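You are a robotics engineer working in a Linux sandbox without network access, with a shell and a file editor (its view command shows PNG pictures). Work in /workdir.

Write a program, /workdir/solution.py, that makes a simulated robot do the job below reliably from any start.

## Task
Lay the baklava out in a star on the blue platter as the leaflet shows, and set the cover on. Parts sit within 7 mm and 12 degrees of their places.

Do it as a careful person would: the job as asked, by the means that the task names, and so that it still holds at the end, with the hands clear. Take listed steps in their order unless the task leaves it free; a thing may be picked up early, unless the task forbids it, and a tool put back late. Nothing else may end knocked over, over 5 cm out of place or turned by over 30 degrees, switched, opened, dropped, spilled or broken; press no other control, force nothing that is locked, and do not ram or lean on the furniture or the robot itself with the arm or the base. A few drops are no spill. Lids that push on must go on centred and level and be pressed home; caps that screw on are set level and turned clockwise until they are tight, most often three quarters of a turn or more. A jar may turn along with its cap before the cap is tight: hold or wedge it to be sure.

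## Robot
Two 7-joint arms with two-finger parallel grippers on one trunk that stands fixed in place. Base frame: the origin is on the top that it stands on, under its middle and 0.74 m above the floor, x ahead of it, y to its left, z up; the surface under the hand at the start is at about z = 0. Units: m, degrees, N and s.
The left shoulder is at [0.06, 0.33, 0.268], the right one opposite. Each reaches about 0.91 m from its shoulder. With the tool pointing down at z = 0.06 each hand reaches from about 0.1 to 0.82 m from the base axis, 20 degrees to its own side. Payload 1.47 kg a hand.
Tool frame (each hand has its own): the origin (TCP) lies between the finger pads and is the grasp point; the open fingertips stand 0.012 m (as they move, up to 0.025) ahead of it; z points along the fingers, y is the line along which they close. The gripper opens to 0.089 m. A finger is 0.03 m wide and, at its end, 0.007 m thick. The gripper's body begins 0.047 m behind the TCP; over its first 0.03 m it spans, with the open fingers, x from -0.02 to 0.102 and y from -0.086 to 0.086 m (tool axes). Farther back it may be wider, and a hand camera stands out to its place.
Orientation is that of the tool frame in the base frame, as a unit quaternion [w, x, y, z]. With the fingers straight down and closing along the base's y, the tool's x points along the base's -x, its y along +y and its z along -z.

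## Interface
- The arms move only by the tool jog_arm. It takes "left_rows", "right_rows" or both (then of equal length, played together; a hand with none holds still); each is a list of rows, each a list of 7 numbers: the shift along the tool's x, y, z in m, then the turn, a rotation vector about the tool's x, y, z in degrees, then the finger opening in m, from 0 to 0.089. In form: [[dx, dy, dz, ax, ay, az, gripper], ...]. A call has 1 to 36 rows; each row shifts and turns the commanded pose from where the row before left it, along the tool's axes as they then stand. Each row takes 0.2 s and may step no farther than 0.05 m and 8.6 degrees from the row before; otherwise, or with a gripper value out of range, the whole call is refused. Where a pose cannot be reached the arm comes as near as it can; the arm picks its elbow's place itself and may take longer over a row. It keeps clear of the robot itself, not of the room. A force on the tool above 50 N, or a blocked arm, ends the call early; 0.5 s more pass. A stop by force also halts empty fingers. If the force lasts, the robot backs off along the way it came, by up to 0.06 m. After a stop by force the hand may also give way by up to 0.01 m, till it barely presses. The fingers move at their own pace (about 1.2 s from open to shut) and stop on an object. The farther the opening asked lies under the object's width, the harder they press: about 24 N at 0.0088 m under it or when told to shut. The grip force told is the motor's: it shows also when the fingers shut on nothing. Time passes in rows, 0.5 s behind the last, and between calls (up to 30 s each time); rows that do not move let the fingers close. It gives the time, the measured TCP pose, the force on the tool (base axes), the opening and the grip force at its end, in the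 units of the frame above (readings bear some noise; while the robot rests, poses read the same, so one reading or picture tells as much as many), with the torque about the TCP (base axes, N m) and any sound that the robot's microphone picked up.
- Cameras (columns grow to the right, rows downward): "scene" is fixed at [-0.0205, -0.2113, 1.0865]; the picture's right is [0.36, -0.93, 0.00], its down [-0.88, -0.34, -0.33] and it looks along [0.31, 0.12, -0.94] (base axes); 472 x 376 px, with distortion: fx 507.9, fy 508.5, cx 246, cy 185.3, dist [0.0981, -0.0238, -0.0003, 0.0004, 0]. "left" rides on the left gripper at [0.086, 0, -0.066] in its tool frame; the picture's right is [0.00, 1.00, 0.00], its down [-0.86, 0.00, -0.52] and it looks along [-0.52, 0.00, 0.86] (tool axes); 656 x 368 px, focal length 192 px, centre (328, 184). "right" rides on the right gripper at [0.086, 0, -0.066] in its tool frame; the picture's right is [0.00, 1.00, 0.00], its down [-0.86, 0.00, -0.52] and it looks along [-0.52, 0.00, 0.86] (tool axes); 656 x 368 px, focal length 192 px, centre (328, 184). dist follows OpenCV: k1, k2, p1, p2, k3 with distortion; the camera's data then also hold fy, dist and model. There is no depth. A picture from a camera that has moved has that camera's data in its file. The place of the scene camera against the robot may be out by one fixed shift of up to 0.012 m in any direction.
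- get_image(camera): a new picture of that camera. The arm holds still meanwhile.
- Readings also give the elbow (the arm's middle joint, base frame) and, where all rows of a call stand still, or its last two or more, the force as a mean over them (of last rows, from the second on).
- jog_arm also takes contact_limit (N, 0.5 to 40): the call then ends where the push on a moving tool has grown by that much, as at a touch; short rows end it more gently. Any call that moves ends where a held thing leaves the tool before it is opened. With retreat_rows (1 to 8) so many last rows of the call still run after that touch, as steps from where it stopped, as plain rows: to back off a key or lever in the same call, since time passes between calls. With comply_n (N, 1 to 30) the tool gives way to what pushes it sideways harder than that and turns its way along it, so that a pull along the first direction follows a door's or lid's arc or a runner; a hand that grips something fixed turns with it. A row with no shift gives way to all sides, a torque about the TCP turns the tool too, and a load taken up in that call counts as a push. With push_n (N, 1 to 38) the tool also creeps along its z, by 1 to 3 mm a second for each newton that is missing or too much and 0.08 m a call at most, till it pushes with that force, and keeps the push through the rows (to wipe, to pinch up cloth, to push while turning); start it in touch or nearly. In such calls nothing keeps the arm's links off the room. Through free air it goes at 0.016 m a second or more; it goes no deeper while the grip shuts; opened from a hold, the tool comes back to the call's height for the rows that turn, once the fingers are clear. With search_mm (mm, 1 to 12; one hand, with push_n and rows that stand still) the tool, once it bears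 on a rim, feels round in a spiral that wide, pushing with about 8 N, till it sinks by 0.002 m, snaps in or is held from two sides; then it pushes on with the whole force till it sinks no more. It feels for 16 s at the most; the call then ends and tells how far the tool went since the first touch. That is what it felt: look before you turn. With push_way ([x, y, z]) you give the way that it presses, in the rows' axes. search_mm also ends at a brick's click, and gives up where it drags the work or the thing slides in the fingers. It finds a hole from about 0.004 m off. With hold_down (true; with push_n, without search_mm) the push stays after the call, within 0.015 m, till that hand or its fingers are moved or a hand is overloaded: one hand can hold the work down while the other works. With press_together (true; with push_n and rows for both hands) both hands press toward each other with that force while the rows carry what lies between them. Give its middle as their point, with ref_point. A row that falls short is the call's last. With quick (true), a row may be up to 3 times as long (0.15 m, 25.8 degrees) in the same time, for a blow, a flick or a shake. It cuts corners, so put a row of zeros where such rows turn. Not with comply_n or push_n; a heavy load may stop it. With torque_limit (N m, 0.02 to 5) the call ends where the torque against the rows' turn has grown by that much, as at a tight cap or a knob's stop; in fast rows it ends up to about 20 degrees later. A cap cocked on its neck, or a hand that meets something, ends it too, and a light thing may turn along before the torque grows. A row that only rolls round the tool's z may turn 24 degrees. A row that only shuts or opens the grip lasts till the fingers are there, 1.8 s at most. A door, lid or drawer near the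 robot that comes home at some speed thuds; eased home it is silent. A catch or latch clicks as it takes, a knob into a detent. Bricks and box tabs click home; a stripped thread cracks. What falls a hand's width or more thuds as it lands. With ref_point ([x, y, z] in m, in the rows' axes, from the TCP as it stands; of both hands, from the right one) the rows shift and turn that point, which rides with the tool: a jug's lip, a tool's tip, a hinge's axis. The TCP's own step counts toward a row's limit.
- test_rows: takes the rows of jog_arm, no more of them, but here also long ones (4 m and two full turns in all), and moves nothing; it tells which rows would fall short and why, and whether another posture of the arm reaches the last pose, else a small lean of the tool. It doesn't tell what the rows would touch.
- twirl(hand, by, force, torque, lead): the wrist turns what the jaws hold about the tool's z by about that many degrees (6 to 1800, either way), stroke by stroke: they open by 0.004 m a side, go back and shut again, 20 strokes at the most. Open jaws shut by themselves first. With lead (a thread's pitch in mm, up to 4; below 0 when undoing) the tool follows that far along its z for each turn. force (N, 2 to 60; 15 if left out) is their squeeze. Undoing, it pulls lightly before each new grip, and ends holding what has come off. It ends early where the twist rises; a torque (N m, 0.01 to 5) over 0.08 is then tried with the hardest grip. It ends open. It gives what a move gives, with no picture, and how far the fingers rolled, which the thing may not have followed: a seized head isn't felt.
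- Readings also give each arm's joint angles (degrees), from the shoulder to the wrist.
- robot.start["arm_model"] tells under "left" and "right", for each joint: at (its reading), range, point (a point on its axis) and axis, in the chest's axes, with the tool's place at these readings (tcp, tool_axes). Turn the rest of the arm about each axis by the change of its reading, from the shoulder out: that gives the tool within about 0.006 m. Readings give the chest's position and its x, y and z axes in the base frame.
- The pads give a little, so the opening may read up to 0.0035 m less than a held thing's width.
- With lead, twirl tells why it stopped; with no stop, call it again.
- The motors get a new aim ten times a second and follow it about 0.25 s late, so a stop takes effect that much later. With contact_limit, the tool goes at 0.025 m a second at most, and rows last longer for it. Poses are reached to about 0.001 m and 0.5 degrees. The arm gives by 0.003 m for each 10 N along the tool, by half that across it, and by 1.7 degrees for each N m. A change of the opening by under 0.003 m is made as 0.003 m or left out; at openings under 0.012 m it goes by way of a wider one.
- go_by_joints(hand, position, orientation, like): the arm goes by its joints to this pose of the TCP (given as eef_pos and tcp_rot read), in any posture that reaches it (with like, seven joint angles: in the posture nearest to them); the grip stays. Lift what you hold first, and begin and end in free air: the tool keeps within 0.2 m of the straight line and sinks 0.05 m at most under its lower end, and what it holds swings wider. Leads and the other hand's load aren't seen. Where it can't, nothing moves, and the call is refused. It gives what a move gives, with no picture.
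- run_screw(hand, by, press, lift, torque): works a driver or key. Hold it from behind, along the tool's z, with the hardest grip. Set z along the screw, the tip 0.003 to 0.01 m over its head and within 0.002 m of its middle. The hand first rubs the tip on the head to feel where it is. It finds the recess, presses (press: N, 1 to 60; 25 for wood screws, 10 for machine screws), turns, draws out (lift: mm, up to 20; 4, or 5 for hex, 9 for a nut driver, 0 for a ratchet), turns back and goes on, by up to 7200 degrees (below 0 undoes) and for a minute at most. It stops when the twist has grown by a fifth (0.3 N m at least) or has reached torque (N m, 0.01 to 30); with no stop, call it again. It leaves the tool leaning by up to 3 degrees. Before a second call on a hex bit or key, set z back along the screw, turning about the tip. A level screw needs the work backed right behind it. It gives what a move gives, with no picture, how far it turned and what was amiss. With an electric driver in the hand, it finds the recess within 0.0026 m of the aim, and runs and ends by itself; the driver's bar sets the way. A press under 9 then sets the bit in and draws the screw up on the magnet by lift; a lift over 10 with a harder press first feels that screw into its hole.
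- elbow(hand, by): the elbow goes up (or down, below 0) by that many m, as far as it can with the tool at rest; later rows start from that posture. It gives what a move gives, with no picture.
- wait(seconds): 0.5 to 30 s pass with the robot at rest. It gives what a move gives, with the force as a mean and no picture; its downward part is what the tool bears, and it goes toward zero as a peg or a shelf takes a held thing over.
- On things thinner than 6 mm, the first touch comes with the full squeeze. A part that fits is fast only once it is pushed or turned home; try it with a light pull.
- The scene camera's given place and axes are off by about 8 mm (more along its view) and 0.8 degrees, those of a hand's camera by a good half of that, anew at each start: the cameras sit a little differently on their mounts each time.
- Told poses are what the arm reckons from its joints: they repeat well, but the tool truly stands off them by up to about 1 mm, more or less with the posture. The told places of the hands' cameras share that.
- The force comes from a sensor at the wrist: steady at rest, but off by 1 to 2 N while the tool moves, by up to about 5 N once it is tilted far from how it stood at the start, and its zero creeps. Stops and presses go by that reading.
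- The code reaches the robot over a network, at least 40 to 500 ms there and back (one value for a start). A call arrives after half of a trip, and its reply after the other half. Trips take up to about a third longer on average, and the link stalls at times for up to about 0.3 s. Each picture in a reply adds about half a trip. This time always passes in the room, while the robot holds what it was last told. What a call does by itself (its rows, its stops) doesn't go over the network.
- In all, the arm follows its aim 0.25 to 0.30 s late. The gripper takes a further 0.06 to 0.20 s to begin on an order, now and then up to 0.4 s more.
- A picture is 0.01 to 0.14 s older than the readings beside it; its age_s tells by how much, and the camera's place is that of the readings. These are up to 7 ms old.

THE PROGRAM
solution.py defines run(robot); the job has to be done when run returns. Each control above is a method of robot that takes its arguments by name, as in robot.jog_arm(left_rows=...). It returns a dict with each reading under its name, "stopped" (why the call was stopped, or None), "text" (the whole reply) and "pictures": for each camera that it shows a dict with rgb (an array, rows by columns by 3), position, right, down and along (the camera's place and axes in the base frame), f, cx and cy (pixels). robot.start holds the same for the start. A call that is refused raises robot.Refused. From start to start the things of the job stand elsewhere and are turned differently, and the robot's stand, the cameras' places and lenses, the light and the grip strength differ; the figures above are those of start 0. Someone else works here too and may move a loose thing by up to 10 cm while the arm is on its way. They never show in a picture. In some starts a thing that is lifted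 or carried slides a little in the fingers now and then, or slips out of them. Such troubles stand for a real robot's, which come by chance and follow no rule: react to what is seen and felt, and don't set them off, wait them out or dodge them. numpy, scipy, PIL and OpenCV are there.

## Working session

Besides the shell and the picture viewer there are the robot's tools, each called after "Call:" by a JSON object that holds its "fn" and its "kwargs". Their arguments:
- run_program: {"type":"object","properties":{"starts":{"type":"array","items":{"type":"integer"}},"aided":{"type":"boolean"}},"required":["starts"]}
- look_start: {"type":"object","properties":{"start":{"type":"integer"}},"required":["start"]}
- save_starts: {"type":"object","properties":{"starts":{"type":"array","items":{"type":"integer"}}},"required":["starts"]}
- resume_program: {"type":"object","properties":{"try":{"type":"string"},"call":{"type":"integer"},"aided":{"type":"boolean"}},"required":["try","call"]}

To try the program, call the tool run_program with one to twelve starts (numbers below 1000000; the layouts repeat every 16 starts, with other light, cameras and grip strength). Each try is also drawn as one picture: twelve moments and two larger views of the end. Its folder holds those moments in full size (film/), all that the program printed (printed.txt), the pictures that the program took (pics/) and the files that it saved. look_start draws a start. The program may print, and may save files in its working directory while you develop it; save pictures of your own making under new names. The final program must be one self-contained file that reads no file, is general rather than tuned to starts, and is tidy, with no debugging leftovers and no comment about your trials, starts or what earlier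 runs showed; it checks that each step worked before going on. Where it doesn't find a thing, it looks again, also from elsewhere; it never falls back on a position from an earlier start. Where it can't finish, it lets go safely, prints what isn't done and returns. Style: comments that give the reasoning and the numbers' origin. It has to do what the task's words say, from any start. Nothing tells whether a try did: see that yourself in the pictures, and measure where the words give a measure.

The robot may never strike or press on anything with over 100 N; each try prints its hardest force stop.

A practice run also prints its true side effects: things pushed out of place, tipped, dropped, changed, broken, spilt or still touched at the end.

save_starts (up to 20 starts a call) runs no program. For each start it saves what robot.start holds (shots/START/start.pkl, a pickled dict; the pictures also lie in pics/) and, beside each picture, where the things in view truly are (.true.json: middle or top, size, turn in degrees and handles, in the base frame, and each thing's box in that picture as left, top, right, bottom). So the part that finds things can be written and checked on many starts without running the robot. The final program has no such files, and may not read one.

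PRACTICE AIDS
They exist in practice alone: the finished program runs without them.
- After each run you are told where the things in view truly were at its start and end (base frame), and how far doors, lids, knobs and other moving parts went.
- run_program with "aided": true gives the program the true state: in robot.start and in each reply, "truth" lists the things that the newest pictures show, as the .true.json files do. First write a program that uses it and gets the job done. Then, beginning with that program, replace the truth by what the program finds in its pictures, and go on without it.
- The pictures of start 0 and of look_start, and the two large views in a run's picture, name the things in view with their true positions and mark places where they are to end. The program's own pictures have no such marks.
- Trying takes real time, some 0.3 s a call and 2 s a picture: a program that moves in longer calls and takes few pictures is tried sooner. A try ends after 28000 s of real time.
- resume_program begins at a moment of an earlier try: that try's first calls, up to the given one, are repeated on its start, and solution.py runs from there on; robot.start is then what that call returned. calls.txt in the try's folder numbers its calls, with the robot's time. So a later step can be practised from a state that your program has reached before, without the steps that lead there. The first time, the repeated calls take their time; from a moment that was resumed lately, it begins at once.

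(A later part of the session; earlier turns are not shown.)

```bash
cd /workdir; for d in runs/011*; do echo $d; grep -B1 -E 'MOVED|MISSED|LOST|SLID|SHORT|lies|test|no plan|cover' $d/printed.txt | cut -c1-190; grep ' grip ' $d/printed.txt | awk '{printf "%s ",$3}'; echo; grep 'placed err' $d/printed.txt | cut -c13-28 | tr -d '\n'; echo; done
```

```text
runs/011_start1
  t 230.8 {'stopped in row 5 (left hand)': 'the held thing left the tool; the commanded pose is now the measured one'}
  SHORT left [  0.323    0.317    0.0735 148.       0.    ] [0.3229, 0.3171, 0.0731] [4.2, -24.3, -1.6, 169.5, -1.3, 34.7, -28.0] stopped in row 5 (left hand): the held thing left the tool; 
  LOST 0.0329 0.1 [  0.3229   0.3171   0.0731 148.2035   0.0788] stopped in row 5 (left hand): the held thing left the tool; the commanded pose is now the measured one
  lies [  0.324   0.32  -65.      0.004   0.   ]
--
t 251.8 chocolate [  0.384   0.156 -62.   ] left 0.0 [88.  0.] [88.  0.]
  MOVED piece [  0.384   0.156 -62.      0.004   0.   ] [  0.367   0.181 -63.      0.004   0.   ]
--
  held err [0.1 0.1] 0.0 [0.039 0.   ]
  SLID
--
  placed err [ 0.8 -1.5] 0.0 [0.007 0.   ]
  cover [array([  0.342,  -0.097, 148.   ,   0.05 ,   0.   ])] [array([  0.341,  -0.099, -92.   ,   0.   ,   0.   ])] 0.0297
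  cover [array([  0.342,  -0.098, 148.   ,   0.007,   0.   ])] [array([  0.341,  -0.099, -92.   ,   0.   ,   0.   ])]
3.2 3.7 2.0 2.9 2.0 2.8 2.3 2.9 2.4 3.1 3.3 2.7 2.7 
 [2.  0.4] 0.0 [ [1.  0.3] 0.0 [ [-1.   0.3] 0.0 [-1.   0.7] 0.0 [-0.   0.6] 0.0 [1.  0.7] 0.0 [ [0.8 0.6] 0.0 [ [-1.1 -1.1] 0.0 [-0.8 -0.5] 0.0 [-1.8  0.4] -1. [1.1 0.1] 0.0 [ [ 0.8 -1.5] 0.0
runs/011_start10
  grip 0.0326 0.0
  MISSED [array([  0.176,   0.164, -60.   ,   0.004,   0.   ]), array([  0.255,   0.083, -59.   ,   0.004,   0.   ]), array([  0.245,   0.242, -60.   ,   0.004,   0.   ]), array([  0.244,   
--
  held err [-0.9 -0.9] 0.0 [0.04 0.  ]
  SLID
--
  held err [-0.8 -0.7] 0.0 [0.04 0.  ]
  SLID
--
  placed err [-2.4  0.1] 0.0 [0.007 0.   ]
  cover [array([  0.291,  -0.195, 172.   ,   0.05 ,   0.   ])] [array([  0.291,  -0.194, -67.   ,   0.   ,   0.   ])] 0.0296
  cover [array([  0.291,  -0.194, 171.   ,   0.007,   0.   ])] [array([  0.291,  -0.194, -67.   ,   0.   ,   0.   ])]
3.7 2.4 0.0 2.7 2.9 2.3 2.1 2.5 3.2 2.0 3.3 2.6 2.7 
 [ 0.  -0.6] 0.0 [-1.1 -0.5] 0.0 [-1.9 -0.9] 0.0 [-0.9 -0.5] 0.0 [-1.  -3.4] 0.0 [-1.1 -1.1] 0.0 [ 0.4 -0.1] 0.0 [ 0.2 -1.7] 0.0 [-0.6  0.8] 0.0 [ 0.6 -0.8] 0.0 [-1.2  1.7] 0.0 [-2.4  0.1] 0.0
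runs/011_start14
  t 47.9 {'stopped in row 4 (left hand)': 'the held thing left the tool; the commanded pose is now the measured one'}
  SHORT left [  0.1857   0.2753   0.0772 156.     -20.    ] [0.1853, 0.2756, 0.0776] [38.1, -39.8, -17.8, 174.7, -11.8, 65.0, 9.1] stopped in row 4 (left hand): the held thing left the tool;
  LOST 0.0324 0.1 [  0.1853   0.2756   0.0776 155.847  -20.412 ] stopped in row 4 (left hand): the held thing left the tool; the commanded pose is now the measured one
  lies [  0.183   0.277 -55.      0.004   0.   ]
--
  held err [-1.8 -0.9] 0.0 [0.04 0.  ]
  SLID
--
  held err [-1.2 -1.1] 0.0 [0.038 0.   ]
  SLID
--
  t 166.6 {'stopped in row 1 (left hand)': 'the held thing left the tool; the commanded pose is now the measured one'}
  SHORT left [ 0.356  -0.0597  0.0735 91.      0.    ] [0.3345, 0.1279, 0.0739] [36.5, -7.6, -0.2, 154.5, 0.2, 33.2, -47.8] stopped in row 1 (left hand): the held thing left the tool; the co
  LOST 0.0324 0.0 [ 0.3345  0.1279  0.0739 96.1619  0.0766] stopped in row 1 (left hand): the held thing left the tool; the commanded pose is now the measured one
  lies [  0.341   0.136 -58.      0.004   0.   ]
--
  t 174.8 {'stopped in row 3 (left hand)': 'the held thing left the tool; the commanded pose is now the measured one'}
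  SHORT left [ 0.341   0.136   0.0735 92.      0.    ] [0.3411, 0.1365, 0.0497] [35.6, -3.0, -1.1, 155.2, 0.3, 27.9, -53.8] stopped in row 3 (left hand): the held thing left the tool; the co
  LOST 0.034 4.8 [ 0.3411  0.1365  0.0497 92.1073  0.2386] stopped in row 3 (left hand): the held thing left the tool; the commanded pose is now the measured one
  lies [  0.341   0.136 -58.      0.004   0.   ]
--
  grip 0.0324 0.0
  MISSED [array([  0.318,   0.291, -54.   ,   0.004,   0.   ]), array([  0.326,   0.213, -54.   ,   0.004,   0.   ]), array([  0.341,   0.136, -58.   ,   0.004,   0.   ])]
--
  t 192.1 {'stopped in row 2 (left hand)': 'the held thing left the tool; the commanded pose is now the measured one'}
  SHORT left [ 0.341   0.136   0.0735 92.      0.    ] [0.3408, 0.1361, 0.0482] [34.3, -2.8, 0.4, 155.4, -0.7, 27.2, -52.6] stopped in row 2 (left hand): the held thing left the tool; the co
  LOST 0.034 3.0 [ 0.3408  0.1361  0.0482 91.9451 -0.0741] stopped in row 2 (left hand): the held thing left the tool; the commanded pose is now the measured one
  lies [  0.341   0.136 -58.      0.004   0.   ]
--
  placed err [0.5 1. ] 0.0 [0.007 0.   ]
  cover [array([  0.285,  -0.104, -89.   ,   0.05 ,   0.   ])] [array([  0.284,  -0.103, -89.   ,   0.   ,   0.   ])] 0.0295
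  cover [array([  0.284,  -0.104, -89.   ,   0.007,   0.   ])] [array([  0.284,  -0.103, -89.   ,   0.   ,   0.   ])]
10.3 3.3 3.1 2.9 3.3 2.7 3.2 2.9 17.0 0.0 11.3 3.3 3.2 3.3 3.3 2.3 2.5 
 [0.2 0.1] 0.0 [ [0.8 0. ] 0.0 [ [1.  2.9] 0.0 [ [-0.8 -1. ] 0.0 [-1.2 -2.1] 0.0 [-1.   0.1] 0.0 [-0.   0.7] 0.0 [-0.5  0.3] 0.0 [-1.5 -1. ] 0.0 [-1.   0.3] 0.0 [ 1.5 -1.3] 0.0 [0.5 1. ] 0.0 [
runs/011_start2
  placed err [0.3 0.3] 0.0 [0.007 0.   ]
  cover [array([ 0.319, -0.164, 35.   ,  0.049,  0.   ])] [array([  0.318,  -0.164, -85.   ,   0.   ,   0.   ])] 0.0299
  cover [array([ 0.319, -0.164, 35.   ,  0.007,  0.   ])] [array([  0.318,  -0.164, -85.   ,   0.   ,   0.   ])]
3.4 3.0 3.3 2.6 3.2 2.7 2.8 2.8 2.7 3.1 2.6 2.6 
 [1.3 1.6] 0.0 [ [ 0.9 -0.9] 0.0 [-1.2 -0.7] 0.0 [-0.9 -0.1] 0.0 [ 1.7 -0.6] 0.0 [-0.8  0.7] 0.0 [ 0.2 -0.2] 0.0 [0.1 0.5] 0.0 [ [-1.3 -1.3] 0.0 [-1.2  0.2] 0.0 [-1.1 -0.5] 0.0 [0.3 0.3] 0.0 [
runs/011_start3
  t 134.7 {'stopped in row 5 (left hand)': 'the held thing left the tool; the commanded pose is now the measured one'}
  SHORT left [  0.278    0.333    0.0735 144.       0.    ] [0.2795, 0.3331, 0.0739] [25.8, -42.8, -36.9, 175.8, -34.7, 46.1, -13.8] stopped in row 5 (left hand): the held thing left the too
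  LOST 0.0324 0.1 [  0.2795   0.3331   0.0739 143.7463   0.0733] stopped in row 5 (left hand): the held thing left the tool; the commanded pose is now the measured one
  lies [  0.275   0.333 -68.      0.004   0.   ]
--
  placed err [-0.3 -0.1] 0.0 [0.007 0.   ]
  cover [array([  0.291,  -0.091, -39.   ,   0.05 ,   0.   ])] [array([  0.291,  -0.089, -99.   ,   0.   ,   0.   ])] 0.0295
  cover [array([  0.291,  -0.09 , -39.   ,   0.007,   0.   ])] [array([  0.291,  -0.089, -99.   ,   0.   ,   0.   ])]
2.8 2.9 3.3 2.7 2.6 2.8 4.3 3.1 2.8 3.3 3.9 2.7 3.4 
 [ 1.2 -1.1] 0.0 [-0.6 -0.3] 0.0 [-0.6 -0.7] 0.0 [-0.4  0.3] 0.0 [1.6 0.7] 0.0 [ [-1.2  0.1] 0.0 [ 0.6 -0.1] 0.0 [-0.9 -0. ] 0.0 [0.3 2.1] 0.0 [ [-0.6  2.1] 0.0 [0.9 0. ] 0.0 [ [-0.3 -0.1] 0.0
runs/011_start4
  placed err [-0.6 -0.3] 0.0 [0.007 0.   ]
  cover [array([ 0.296, -0.188, 92.   ,  0.049,  0.   ])] [array([  0.296,  -0.189, -87.   ,   0.   ,   0.   ])] 0.0296
  cover [array([ 0.296, -0.188, 92.   ,  0.007,  0.   ])] [array([  0.296,  -0.189, -87.   ,   0.   ,   0.   ])]
4.0 3.1 3.2 2.8 3.2 2.7 3.0 2.5 2.5 3.6 2.9 2.3 
 [-1.2  0.3] 0.0 [ 1.3 -0.9] 0.0 [ 0.9 -0.4] 0.0 [-0.3 -0.1] 0.0 [-0.8 -1.3] 0.0 [1.1 1.4] 0.0 [ [0.6 0.3] 0.0 [ [-1.2  1.9] 0.0 [ 1.6 -1.1] 0.0 [ 0.2 -0.9] 0.0 [1.4 1.1] 0.0 [ [-0.6 -0.3] 0.0
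runs/011_start5
  held err [-0.2 -0.7] 0.0 [0.038 0.   ]
  SLID
--
t 87.8 pistachio [  0.292   0.175 -64.   ] left 0.0 [86.  0.] [93.  0.]
  MOVED piece [  0.292   0.175 -64.      0.004   0.   ] [  0.261   0.221 -64.      0.004   0.   ]
--
t 109.3 pistachio [  0.261   0.221 -64.   ] left 0.04 [146.   0.] [93.  0.]
  SHORT left [  0.261    0.221    0.0335 146.       0.    ] [0.2647, 0.2201, 0.036] [40.2, -22.2, -17.3, 176.3, -14.2, 25.7, 2.9] None
--
  t 118.1 {'stopped in row 3 (left hand)': 'the held thing left the tool; the commanded pose is now the measured one'}
  SHORT left [  0.261    0.221    0.0735 146.       0.    ] [0.2597, 0.2222, 0.0591] [39.2, -31.4, -15.5, 176.5, -14.3, 34.9, 3.5] stopped in row 3 (left hand): the held thing left the tool;
  LOST 0.0312 0.0 [  0.2597   0.2222   0.0591 145.8115  -0.1432] stopped in row 3 (left hand): the held thing left the tool; the commanded pose is now the measured one
  lies [  0.262   0.227 -64.      0.004   0.   ]
t 119.4 pistachio [  0.262   0.227 -64.   ] left 0.04 [146.   0.] [93.  0.]
  SHORT left [  0.262    0.227    0.0335 146.       0.    ] [0.2645, 0.2258, 0.0367] [38.1, -23.5, -16.3, 177.1, -15.4, 25.9, 3.0] None
--
  t 126.4 {'stopped in row 3 (left hand)': 'the held thing left the tool; the commanded pose is now the measured one'}
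  SHORT left [  0.262    0.227    0.0735 146.       0.    ] [0.2601, 0.2279, 0.0548] [37.9, -30.7, -16.2, 177.1, -14.4, 33.5, 2.0] stopped in row 3 (left hand): the held thing left the tool;
  LOST 0.0335 0.0 [  0.2601   0.2279   0.0548 146.1735  -0.0429] stopped in row 3 (left hand): the held thing left the tool; the commanded pose is now the measured one
  lies [  0.263   0.235 -64.      0.004   0.   ]
t 128.0 pistachio [  0.263   0.235 -64.   ] left 0.06 [146.   0.] [93.  0.]
  SHORT left [  0.263    0.235    0.0335 146.       0.    ] [0.2666, 0.2342, 0.038] [36.3, -24.6, -17.2, 177.6, -16.2, 26.4, 1.1] None
--
  t 134.5 {'stopped in row 4 (left hand)': 'the held thing left the tool; the commanded pose is now the measured one'}
  SHORT left [  0.263    0.235    0.0735 146.       0.    ] [0.2598, 0.2356, 0.0665] [36.4, -35.2, -16.3, 176.8, -14.6, 38.7, 0.4] stopped in row 4 (left hand): the held thing left the tool;
  LOST 0.0328 0.0 [  0.2598   0.2356   0.0665 145.9198  -0.3711] stopped in row 4 (left hand): the held thing left the tool; the commanded pose is now the measured one
  lies [  0.255   0.234 -64.      0.004   0.   ]
t 135.9 pistachio [  0.255   0.234 -64.   ] left 0.13 [146.   0.] [93.  0.]
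  SHORT left [  0.255    0.234    0.0335 146.       0.    ] [0.2587, 0.233, 0.0382] [36.0, -26.4, -15.4, 178.7, -15.5, 27.3, 2.1] None
--
  t 142.1 {'stopped in row 4 (left hand)': 'the held thing left the tool; the commanded pose is now the measured one'}
  SHORT left [  0.255    0.234    0.0735 146.       0.    ] [0.2523, 0.2352, 0.0625] [35.9, -36.6, -15.1, 178.6, -14.3, 38.0, 0.9] stopped in row 4 (left hand): the held thing left the tool;
  LOST 0.032 0.0 [  0.2523   0.2352   0.0625 145.9208  -0.0424] stopped in row 4 (left hand): the held thing left the tool; the commanded pose is now the measured one
  lies [  0.248   0.236 -64.      0.004   0.   ]
--
  t 147.5 {'stops so far': '1, the hardest at 50 N', 'stopped in row 5 (left hand)': 'the force on the tool passed its limit at 50 N (the readings are from after the stop); the commanded pos
  SHORT left [  0.2497   0.2348   0.0357 146.     -10.    ] [0.2508, 0.235, 0.0518] [39.6, -23.4, -14.7, 171.0, -10.8, 42.2, 1.1] stopped in row 5 (left hand): the force on the tool passed i
--
  t 155.2 {'stops so far': '1, the hardest at 50 N', 'stopped in row 22 (left hand)': 'the held thing left the tool; the commanded pose is now the measured one'}
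  SHORT left [  0.3279  -0.2147   0.0757  93.     -10.    ] [0.3282, -0.2148, 0.075] [62.3, 43.6, 3.8, 78.0, -6.5, 68.0, -18.7] stopped in row 22 (left hand): the held thing left the tool; t
  LOST 0.0324 0.0 [ 0.3282 -0.2148  0.075  93.0655 -9.9931] stopped in row 22 (left hand): the held thing left the tool; the commanded pose is now the measured one
  t 156.5 {'stops so far': '1, the hardest at 50 N'}
  lies [ 0.34  -0.208 30.     0.007  0.   ]
--
  t 160.6 {'stops so far': '1, the hardest at 50 N'}
  SHORT left [ 0.34   -0.208   0.0365 60.      0.    ] [0.3437, -0.2104, 0.0531] [53.1, 39.2, 11.4, 91.8, -9.4, 49.9, -51.8] None
--
  t 164.7 {'stops so far': '1, the hardest at 50 N', 'stopped in row 3 (left hand)': 'the held thing left the tool; the commanded pose is now the measured one'}
  SHORT left [ 0.34   -0.208   0.0765 60.      0.    ] [0.3358, -0.2049, 0.0593] [52.9, 37.1, 11.8, 94.4, -9.6, 49.3, -51.6] stopped in row 3 (left hand): the held thing left the tool; the c
  LOST 0.0308 0.0 [ 0.3358 -0.2049  0.0593 59.7459 -0.1417] stopped in row 3 (left hand): the held thing left the tool; the commanded pose is now the measured one
  t 166.0 {'stops so far': '1, the hardest at 50 N'}
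  lies [ 0.341 -0.215 55.     0.006  0.   ]
--
  t 169.4 {'stops so far': '1, the hardest at 50 N'}
  SHORT left [ 0.341  -0.215   0.0355 85.      0.    ] [0.3452, -0.2179, 0.0495] [55.7, 40.1, 8.5, 90.8, -7.7, 48.8, -27.8] None
--
  t 176.6 {'stops so far': '1, the hardest at 50 N', 'stopped in row 3 (left hand)': 'the held thing left the tool; the commanded pose is now the measured one'}
  SHORT left [ 0.341  -0.215   0.0755 85.      0.    ] [0.3379, -0.2123, 0.0612] [55.3, 38.6, 9.3, 91.0, -7.1, 51.8, -28.1] stopped in row 3 (left hand): the held thing left the tool; the co
  LOST 0.0316 0.1 [ 0.3379 -0.2123  0.0612 84.8914 -0.5413] stopped in row 3 (left hand): the held thing left the tool; the commanded pose is now the measured one
  t 178.4 {'stops so far': '1, the hardest at 50 N'}
  lies [ 0.341 -0.212 57.     0.006  0.   ]
--
  t 181.7 {'stops so far': '1, the hardest at 50 N'}
  SHORT left [ 0.341  -0.212   0.0355 87.      0.    ] [0.3439, -0.2191, 0.0508] [55.0, 40.2, 9.5, 90.6, -8.2, 49.2, -25.0] None
--
  t 184.8 {'stops so far': '1, the hardest at 50 N'}
  SHORT left [ 0.341  -0.212   0.0755 87.      0.    ] [0.3384, -0.207, 0.0647] [54.1, 37.4, 10.4, 92.6, -7.8, 51.3, -26.5] None
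  LOST 0.0312 0.0 [ 0.3384 -0.207   0.0647 86.1884 -0.3916] None
  t 186.6 {'stops so far': '1, the hardest at 50 N'}
  lies [ 0.346 -0.212 57.     0.006  0.   ]
--
  t 189.9 {'stops so far': '1, the hardest at 50 N'}
  SHORT left [ 0.346  -0.212   0.0355 87.      0.    ] [0.3554, -0.2134, 0.0482] [54.0, 40.4, 9.7, 90.8, -10.0, 48.6, -24.3] None
--
  t 193.6 {'stops so far': '1, the hardest at 50 N', 'stopped in row 3 (left hand)': 'the held thing left the tool; the commanded pose is now the measured one'}
  SHORT left [ 0.346  -0.212   0.0755 87.      0.    ] [0.3402, -0.2111, 0.0574] [52.6, 39.4, 12.0, 90.6, -7.8, 52.0, -26.7] stopped in row 3 (left hand): the held thing left the tool; the c
  LOST 0.032 0.1 [ 0.3402 -0.2111  0.0574 86.5108 -0.1863] stopped in row 3 (left hand): the held thing left the tool; the commanded pose is now the measured one
  t 194.9 {'stops so far': '1, the hardest at 50 N'}
  lies [ 0.349 -0.213 57.     0.006  0.   ]
--
  t 198.2 {'stops so far': '1, the hardest at 50 N'}
  SHORT left [ 0.349  -0.213   0.0355 87.      0.    ] [0.358, -0.2148, 0.0485] [52.9, 40.9, 10.9, 90.0, -11.0, 49.1, -24.3] None
--
  t 201.3 {'stops so far': '1, the hardest at 50 N', 'stopped in row 3 (left hand)': 'the held thing left the tool; the commanded pose is now the measured one'}
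  SHORT left [ 0.349  -0.213   0.0755 87.      0.    ] [0.3417, -0.2119, 0.0615] [51.6, 39.3, 13.2, 90.4, -8.6, 52.2, -26.2] stopped in row 3 (left hand): the held thing left the tool; the c
  LOST 0.0332 0.6 [ 0.3417 -0.2119  0.0615 86.5992  0.1314] stopped in row 3 (left hand): the held thing left the tool; the commanded pose is now the measured one
  t 202.6 {'stops so far': '1, the hardest at 50 N'}
  lies [ 0.351 -0.215 57.     0.006  0.   ]
--
  t 205.8 {'stops so far': '1, the hardest at 50 N'}
  SHORT left [ 0.351  -0.215   0.0355 87.      0.    ] [0.3545, -0.2179, 0.0457] [52.3, 41.7, 12.1, 89.3, -11.7, 49.4, -23.9] None
--
  t 212.8 {'stops so far': '1, the hardest at 50 N', 'stopped in row 3 (left hand)': 'the held thing left the tool; the commanded pose is now the measured one'}
  SHORT left [ 0.351  -0.215   0.0755 87.      0.    ] [0.3493, -0.2133, 0.0545] [51.1, 40.9, 13.5, 89.0, -10.0, 52.2, -25.3] stopped in row 3 (left hand): the held thing left the tool; the 
  LOST 0.0324 0.0 [ 0.3493 -0.2133  0.0545 87.0802 -0.2951] stopped in row 3 (left hand): the held thing left the tool; the commanded pose is now the measured one
  t 214.3 {'stops so far': '1, the hardest at 50 N'}
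  lies [ 0.356 -0.214 57.     0.006  0.   ]
--
  t 217.6 {'stops so far': '1, the hardest at 50 N'}
  SHORT left [ 0.356  -0.214   0.0355 87.      0.    ] [0.3647, -0.2153, 0.0486] [51.2, 41.8, 12.6, 88.8, -12.6, 49.7, -23.8] None
--
  t 224.2 {'stops so far': '1, the hardest at 50 N', 'stopped in row 3 (left hand)': 'the held thing left the tool; the commanded pose is now the measured one'}
  SHORT left [ 0.356  -0.214   0.0755 87.      0.    ] [0.3498, -0.2131, 0.0566] [50.2, 41.0, 14.5, 88.5, -10.5, 53.0, -25.4] stopped in row 3 (left hand): the held thing left the tool; the 
  LOST 0.0324 0.0 [ 0.3498 -0.2131  0.0566 86.9155 -0.4466] stopped in row 3 (left hand): the held thing left the tool; the commanded pose is now the measured one
  t 225.8 {'stops so far': '1, the hardest at 50 N'}
  lies [ 0.36  -0.214 57.     0.006  0.   ]
--
  t 229.1 {'stops so far': '1, the hardest at 50 N'}
  SHORT left [ 0.36   -0.214   0.0355 87.      0.    ] [0.3693, -0.215, 0.0488] [50.1, 42.2, 13.5, 88.2, -13.1, 50.0, -24.1] None
--
  t 235.9 {'stops so far': '1, the hardest at 50 N', 'stopped in row 3 (left hand)': 'the held thing left the tool; the commanded pose is now the measured one'}
  SHORT left [ 0.36   -0.214   0.0755 87.      0.    ] [0.3527, -0.2128, 0.0586] [49.3, 41.0, 15.4, 88.4, -11.1, 53.1, -25.4] stopped in row 3 (left hand): the held thing left the tool; the 
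  LOST 0.0312 0.2 [ 0.3527 -0.2128  0.0586 86.6754 -0.0411] stopped in row 3 (left hand): the held thing left the tool; the commanded pose is now the measured one
  t 237.2 {'stops so far': '1, the hardest at 50 N'}
  lies [ 0.363 -0.215 56.     0.006  0.   ]
--
  t 240.5 {'stops so far': '1, the hardest at 50 N'}
  SHORT left [ 0.363  -0.215   0.0355 86.      0.    ] [0.3663, -0.2186, 0.0468] [49.6, 43.2, 14.6, 87.1, -13.7, 50.8, -24.8] None
--
  t 247.4 {'stops so far': '1, the hardest at 50 N', 'stopped in row 3 (left hand)': 'the held thing left the tool; the commanded pose is now the measured one'}
  SHORT left [ 0.363  -0.215   0.0755 86.      0.    ] [0.3605, -0.2116, 0.0616] [48.4, 41.2, 15.9, 87.7, -12.1, 53.6, -26.2] stopped in row 3 (left hand): the held thing left the tool; the 
  LOST 0.0316 0.1 [ 0.3605 -0.2116  0.0616 86.0267 -0.1283] stopped in row 3 (left hand): the held thing left the tool; the commanded pose is now the measured one
  t 248.8 {'stops so far': '1, the hardest at 50 N'}
  lies [ 0.367 -0.213 56.     0.006  0.   ]
--
  t 252.2 {'stops so far': '1, the hardest at 50 N'}
  SHORT left [ 0.367  -0.213   0.0355 86.      0.    ] [0.3751, -0.2142, 0.0486] [48.6, 43.0, 14.9, 87.2, -14.4, 50.7, -24.9] None
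--
  grip 0.0348 0.4
  MISSED [array([   0.372,   -0.126, -117.   ,    0.007,    0.   ]), array([ 0.371, -0.214, 56.   ,  0.006,  0.   ]), array([  0.293,  -0.238, -61.   ,   0.007,   0.   ]), array([  0.316,   
  t 256.5 {'stops so far': '1, the hardest at 50 N'}
  SHORT left [ 0.3751 -0.2142  0.1486 86.4329  0.2   ] [0.3688, -0.2139, 0.138] [46.7, 36.7, 18.1, 82.2, -10.7, 63.4, -27.8] None
--
  t 282.4 {'stops so far': '1, the hardest at 50 N'}
  cover [array([   0.35 ,   -0.169, -147.   ,    0.048,    0.   ])] [array([  0.35,  -0.17, -87.  ,   0.  ,   0.  ])] 0.03
--
  t 288.1 {'stops so far': '1, the hardest at 50 N'}
  cover [array([   0.351,   -0.173, -147.   ,    0.007,    3.   ])] [array([  0.35,  -0.17, -87.  ,   0.  ,   0.  ])]
4.2 3.0 3.6 3.3 3.5 1.5 14.2 12.7 3.3 5.2 5.7 1.7 1.7 3.3 2.3 2.2 3.2 3.3 0.4 
 [-0.2  0.3] 0.0 [1.3 0.1] 0.0 [ [-1.1 -1.4] 0.0 [-1.3 -0.1] 0.0
runs/011_start8
  held err [ 0.3 -1. ] 0.0 [0.027 0.   ]
  SLID
--
  t 293.4 {'stopped in row 5 (left hand)': 'the held thing left the tool; the commanded pose is now the measured one'}
  SHORT left [ 0.387   0.309   0.0735 86.      0.    ] [0.3872, 0.3087, 0.0762] [15.6, -10.8, -12.4, 157.0, -4.6, 33.5, -86.9] stopped in row 5 (left hand): the held thing left the tool; the
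  LOST 0.0332 0.0 [ 0.3872  0.3087  0.0762 85.8659 -0.2459] stopped in row 5 (left hand): the held thing left the tool; the commanded pose is now the measured one
  lies [  0.387   0.31  -66.      0.004   0.   ]
--
  placed err [0. 1.] 0.0 [0.007 0.   ]
  cover [array([  0.213,  -0.076, -30.   ,   0.049,   0.   ])] [array([ 0.212, -0.076, 90.   ,  0.   ,  0.   ])] 0.03
  cover [array([  0.214,  -0.075, -30.   ,   0.007,   0.   ])] [array([ 0.212, -0.076, 90.   ,  0.   ,  0.   ])]
4.2 2.9 3.0 2.7 2.5 2.4 2.7 2.9 2.5 3.4 3.4 2.7 3.5 
 [1.5 0.6] 0.0 [ [-1.5 -0.6] 0.0 [-1.  0.] 0.0 [ [-1.  1.] 0.0 [ [-0.5 -1.6] 0.0 [-0.5  0.6] 0.0 [1.3 0. ] 0.0 [ [ 0. -2.] 0.0 [ [0.7 1. ] 0.0 [ [-0.3 -1. ] 0.0 [1.3 0. ] 0.0 [ [0. 1.] 0.0 [0.
```

```bash
cd /workdir && ls && ls dev runs && cat dev/aided2.py
```

```text
dev
pics
runs
shots
solution.py
start0
tmp
dev:
aided1.py
aided2.py
base.py
e1.py
e2.py
e3.py
e4.py
e5.py
e6.py
e7.py
hist.py
kin.py
leaf.py
mont.py
t1.py

runs:
002_start0
003_start0
004_start0
005_start12
006_start12
007_start12
008_start0
008_start12
009_start0
010_start16
011_start1
011_start10
011_start14
011_start2
011_start3
011_start4
011_start5
011_start8
import pickle, itertools
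import numpy as np
from scipy.spatial.transform import Rotation as Rot
np.set_printoptions(precision=4, suppress=True, linewidth=160)
SIDE={'left':1,'right':-1}
COLUMN={'left':np.array([0.06,0.33]),'right':np.array([0.06,-0.33])}
def unit(d): return np.array([np.cos(np.radians(d)),np.sin(np.radians(d))])
def bearing(v): return np.degrees(np.arctan2(v[1],v[0]))
def wrap(a,p=360): return (a+p/2)%p-p/2
def axes(pose): return Rot.from_euler('ZY',pose[3:5],degrees=True).as_matrix()@np.diag([-1.,1,-1])
HAND=np.array([[0.102,0.015,-0.055],[0.102,-0.015,-0.055],[0.102,0,-0.085],[0.02,0.068,-0.06],[-0.02,0.068,-0.06],[0.02,-0.068,-0.06],[-0.02,-0.068,-0.06],[-0.057,0.02,-0.10],[-0.057,-0.02,-0.10],[-0.035,0.05,-0.08],[-0.035,-0.05,-0.08],[0.035,0.05,-0.08],[0.035,-0.05,-0.08]])
def cost(h,pose):
    R=axes(pose); w=pose[:3]-0.247*R[:,2]-np.r_[COLUMN[h],0.268]
    d=np.linalg.norm(w)
    twist=SIDE[h]*(pose[3]-bearing(w))-180
    P=pose[:3]+HAND@R.T
    c=0
    def pen(margin,soft): return max(0,1-margin/soft)**2*(1 if margin>0 else 10)
    c+=pen(d-0.19,0.04)+pen(0.715-d,0.04)+pen(165-abs(twist),30)
    for col in COLUMN.values(): c+=pen(np.linalg.norm(P[:,:2]-col,axis=1).min()-0.077,0.01)
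    c+=pen(np.linalg.norm(P[:,:2]-[0.03,0],axis=1).min()-0.07,0.03)
    c+=pen((0.465+0.53*P[:,2]-P[:,0]).min(),0.03)
    c+=pen(P[:,2].min()-0.04,0.02)
    o=COLUMN['left' if h=='right' else 'right']
    c+=pen(np.linalg.norm(w[:2]+COLUMN[h]-o)-0.15,0.08)
    return c
class Arm:
    def __init__(s,job,h):
        s.job=job; s.h=h; s.gap=0.089; s.sync()
    def read(s,k): return s.job.last[s.h+'_'+k]
    def sync(s):
        p=np.array(s.read('eef_pos')); q=s.read('tcp_rot'); s.R=Rot.from_quat(q,scalar_first=True).as_matrix()
        yaw,lean,_=Rot.from_matrix(s.R@np.diag([-1.,1,-1])).as_euler('ZYX',degrees=True)
        near=bearing(p[:2]-COLUMN[s.h])+SIDE[s.h]*(180+s.read('joint angles')[6])
        s.pose=np.r_[p,near+wrap(yaw-near),lean]
    def rows(s,poses,step,turn):
        rows=[]; cur=s.pose; R=s.R
        for goal in poses:
            d=goal-cur; n=int(max(1,np.ceil(np.linalg.norm(d[:3])/step),np.ceil(np.linalg.norm(d[3:])/turn)))
            for i in range(1,n+1):
                Rn=axes(cur+d*i/n)
                rows.append([float(v) for v in (*(R.T@d[:3]/n),*Rot.from_matrix(R.T@Rn).as_rotvec(degrees=True),s.gap)]); R=Rn
            cur=goal
        return rows
    def move(s,*poses,step=0.035,turn=7.5,gap=None,**kw):
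        if gap is not None: s.gap=gap
        poses=[np.array(p,float) for p in poses]
        rows=s.rows(poses,step,turn)
        for i in range(0,len(rows),36):
            r=s.job.call('jog_arm',**{s.h+'_rows':rows[i:i+36]},**kw)
            if r['stopped']: break
        if r['stopped'] or np.linalg.norm(s.read('eef_pos')-poses[-1][:3])>0.004:
            if 'contact_limit' not in kw: print('  SHORT',s.h,poses[-1],s.read('eef_pos'),s.read('joint angles'),r['stopped'])
            s.sync(); return False
        s.pose=poses[-1]; s.R=axes(s.pose); return True
    def grip(s,gap,n=2):
        s.gap=gap; s.job.call('jog_arm',**{s.h+'_rows':[[0,0,0,0,0,0,gap]]*n})
    def route(s,a,b):
        def out(p):
            p=np.array(p,float)
            for h,col in COLUMN.items():
                v=p[:2]-col; r=np.linalg.norm(v); lim=0.25 if h==s.h else 0.21
                if r<lim: p[:2]=col+v*lim/r
            return p
        a1,b1=out(a),out(b)
        pts=[a1]+[out(a1+(b1-a1)*t) for t in (.25,.5,.75)]+[b1,np.array(b,float)]
        res=[];last=a
        for p in pts:
            if np.abs(p-last).max()>1e-6: res.append(p); last=p
        return res or [np.array(b,float)]
    def travel(s,goal,**kw):
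        goal=np.array(goal,float)
        return s.move(*s.route(s.pose,goal),**kw)
    def test(s,poses):
        r=s.job.robot.test_rows(**{s.h+'_rows':s.rows(poses,1,60)})
        ok='every row is in reach' in r
        if not ok: print('  test:',r['text'][:160])
        return ok
def at(p,z): p=np.array(p,float); p[2]=z; return p
def up(p,dz): return at(p,p[2]+dz)
def grasp_pose(xy,floor,yaw,lean):
    z=floor+0.005+0.0125*np.cos(np.radians(lean))+0.015*abs(np.sin(np.radians(lean)))
    p=np.r_[xy,z,yaw,lean]; p[:3]-=0.012*axes(p)[:,2]; return p
class Job:
    def __init__(s,robot):
        s.robot=robot; s.last=robot.start; s.arms={h:Arm(s,h) for h in SIDE}; s.log=[]; s.active=None; s.calls=[]
    def call(s,name,**kw):
        r=getattr(s.robot,name)(**kw); s.last=r
        extra={k:v for k,v in r.items() if not k.startswith(('left_','right_','chest')) and k not in('text','truth','pictures','time','stopped') and 'allow' not in k}
        if extra and 'contact_limit' not in kw: print('  t',r['time'],extra)
        s.calls.append({k:v for k,v in r.items() if k not in ('text','pictures')})
        return r
    def pic(s,h,tag):
        r=s.robot.get_image(camera=h)
        s.log.append(dict(tag=tag,hand=h,cam={k:v for k,v in r['pictures'][h].items() if k!='rgb'},truth=r.get('truth'),last={k:v for k,v in s.last.items() if k not in('pictures','truth','text')}))
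        return r['truth']
    def park(s,h):
        a=s.arms[h]
        a.move(at(a.pose,max(a.pose[2],0.17)))
        a.travel([0.36,SIDE[h]*0.56,0.24,SIDE[h]*110,0])
    def use(s,h):
        if s.active not in (None,h): s.park(s.active)
        s.active=h; return s.arms[h]
    def plans(s,piece,slot):
        out=[]
        for h in SIDE:
            for off in (30,-30):
                for lean in (0,10,20,-10,-20,30):
                    def best(t,floor):
                        ps=[grasp_pose(t[:2],floor,t[2]+off+180*k,lean) for k in range(-4,5)]
                        return sorted([(cost(h,p)+0.1*(abs(p[3]-SIDE[h]*90)/90)**2,p) for p in ps if -90<SIDE[h]*p[3]<400],key=lambda c:c[0])[:2]
                    for (c1,p1),(c2,p2) in itertools.product(best(piece,piece[3]),best(slot,0.007)):
                        out.append((c1+c2+abs(lean)/60+0.3*(h!=s.active),h,p1,p2,piece,slot))
        return out
def find(T,name): return [np.r_[t['centre'][:2],t['yaw'],t['foot_top_z'][0],t['tilt']] for t in T if name in t['name']]
def nearest(L,p): return min(L,key=lambda q:np.linalg.norm(q[:2]-p[:2])) if L else None
def main(j):
    for h,a in j.arms.items():
        p=a.pose.copy(); p[0]=min(p[0],0.38); p[2]=max(p[2],0.27); a.move(p)
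    j.park('left')
    for h in ('right','left'):
        a=j.use(h); sg=SIDE[h]
        a.travel([0.33,-0.15 if h=='right' else 0.15,0.26,sg*90,10]); T=j.pic(h,'wide')
        if h=='right': pl=find(T,'sided')[0]
        for dy,z,off in ((-55,0.15,[0.02,0]),(0,0.2,[0.03,0.05]),(55,0.15,[0.02,0])):
            a.travel([*(pl[:2]+off),z,sg*(80+dy),0]); j.pic(h,'calib')
    def survey():
        a=j.use('left'); a.travel([0.31,pl[1]+0.33,0.2,90,0],gap=0.089); T=j.pic('left','survey')
        return {k:[p for p in find(T,k) if np.linalg.norm(p[:2]-pl[:2])>0.14 and p[4]<10] for k in ('pistachio','walnut','chocolate')}
    stock=survey()
    steps=[('pistachio',30,0.049,0),('pistachio',90,0.049,0),('walnut',0,0.084,90),('chocolate',60,0.084,90)]
    tries=0; done=[]
    for kind,a0,r,rel in steps:
        todo=[a0+120*i for i in range(3)]
        while todo and stock[kind] and tries<20:
            tries+=1
            def slot(ang):
                d=-90+wrap(pl[2]+90,60)+ang; return np.r_[pl[:2]+r*unit(d),wrap(d+rel,180),ang]
            piece=min(stock[kind],key=lambda p:p[1]+0.01*p[0]) if kind!='pistachio' else min(stock[kind],key=lambda p:min(0.2,np.linalg.norm(p[:2]-COLUMN['left']))+0.01*p[1])
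            plans=sorted([p for ang in todo for p in j.plans(piece,slot(ang))],key=lambda p:p[0])
            for c,h,p1,p2,_,sl in plans[:15]:
                a=j.use(h); a.gap=0.05
                if a.test(a.route(a.pose,up(p1,0.06))+[p1,up(p1,0.04)]+a.route(up(p1,0.04),up(p2,0.037))+[p2]): break
            else:
                print('no plan',piece); stock[kind]=[p for p in stock[kind] if p is not piece]; continue
            print('t',j.last['time'],kind,piece[:3],h,round(c,2),p1[3:],p2[3:])
            a.travel(up(p1,0.06),gap=0.05)
            T=j.pic(h,'hover'); now=nearest(find(T,kind),piece)
            if now is None or np.linalg.norm(now[:2]-piece[:2])>0.003 or abs(wrap(now[2]-piece[2],180))>4:
                print('  MOVED piece',piece,now); a.move(up(a.pose,0.04)); stock=survey(); continue
            stock[kind]=[p for p in stock[kind] if p is not piece]
            a.move(p1,step=0.012)
            if tries%3==1: j.pic(h,'around')
            a.grip(0.0325+0.0007*(kind=='chocolate')); print('  grip',a.read('finger_gap'),a.read('grip_force'))
            if a.read('grip_force')<0.6:
                print('  MISSED',find(j.last['truth'],kind)); a.move(up(a.pose,0.1),gap=0.05); stock=survey(); continue
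            ok=a.move(up(p1,0.04),step=0.01)
            if ok and tries%3==0: j.pic(h,'lifted')
            ok=ok and a.travel(up(p2,0.037),step=0.025,turn=6)
            T=j.pic(h,'over')
            if not ok or a.read('grip_force')<1:
                print('  LOST',a.read('finger_gap'),a.read('grip_force'),a.pose,j.last['stopped'])
                a.move(at(a.pose,0.16),gap=0.089); T=j.pic(h,'lost'); now=nearest([p for p in find(T,kind) if all(np.linalg.norm(p[:2]-q[:2])>0.008 for q in done+stock[kind])],a.pose); print('  lies',now)
                if now is not None and now[4]<10: stock[kind].append(now)
                continue
            now=find(T,'sided')
            if now and np.linalg.norm(now[0][:2]-pl[:2])>0.002:
                print('  MOVED platter',pl,now[0]); pl=now[0]; s2=slot(sl[3]); p2=p2+np.r_[s2[:2]-sl[:2],0,wrap(s2[2]-sl[2],180),0]; sl=s2; a.move(up(p2,0.037)); T=j.pic(h,'over')
            held=nearest([p for p in find(T,kind) if p[3]>0.02],sl)
            if held is not None: print('  held err',((held[:2]-sl[:2])*1000).round(1),wrap(held[2]-sl[2],180),held[3:])
            if held is not None and np.linalg.norm(held[:2]-sl[:2])>0.0025 or held is not None and (held[4]>2 or abs(held[3]-0.0435)>0.003): print('  SLID')
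            y=axes(p2)[:2,1]; y=y*np.sign(y@(sl[:2]-pl[:2])); y=np.r_[y,0,0,0]
            a.move(up(p2,0.03)+y*0.004,up(p2,0.007)+y*0.004,up(p2,0.005)+y*0.0008,step=0.01); a.move(up(p2,-0.003)+y*0.0008,step=0.0015,contact_limit=2); print('  touch',round((a.pose[2]-p2[2])*1000,1),a.read('force'))
            a.move(a.pose+y*0.0005,a.pose+y*0.0005,gap=0.0375); done.append(sl)
            a.move(up(a.pose,0.01),up(a.pose,0.025),up(a.pose,0.085))
            T=j.pic(h,'placed'); now=nearest(find(T,kind),sl); print('  placed err',((now[:2]-sl[:2])*1000).round(1),wrap(now[2]-sl[2],180),now[3:])
            todo.remove(sl[3])
    a=j.use('right'); h='right'
    a.travel([*pl[:2],0.17,-90,0],gap=0.089); T=j.pic(h,'final')
    a.travel([0.32,pl[1]-0.33,0.25,-90,0]); T=j.pic(h,'coverwide'); cv=find(T,'cover')[0]
    for i in range(3):
        yaw=min(-90,bearing(cv[:2]-COLUMN[h])-70)
        a.travel([*cv[:2],0.15,yaw,0],gap=0.07); T=j.pic(h,'coverhover'); now=find(T,'cover')[0]
        if np.linalg.norm(now[:2]-cv[:2])<0.002: break
        print('  MOVED cover',cv,now); cv=now
    a.move(at(a.pose,0.085),step=0.012); a.grip(0); j.pic(h,'covergrip')
    a.move(at(a.pose,0.135),step=0.01); j.pic(h,'coverlift')
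    y2=-90+wrap(yaw+pl[2]-cv[2]+90,60)
    a.travel([*pl[:2],0.135,y2,0],step=0.02,turn=4); T=j.pic(h,'coverover'); print('  cover',find(T,'cover'),find(T,'sided'),a.read('finger_gap'))
    a.move(at(a.pose,0.088),step=0.003,contact_limit=5); a.grip(0.07,1)
    a.move(at(a.pose,0.18)); T=j.pic(h,'coverdone'); print('  cover',find(T,'cover'),find(T,'sided'))
def run(robot):
    j=Job(robot)
    try: main(j)
    finally: pickle.dump((j.log,j.calls),open('log.pkl','wb'))
    print('\n'*3000)
```

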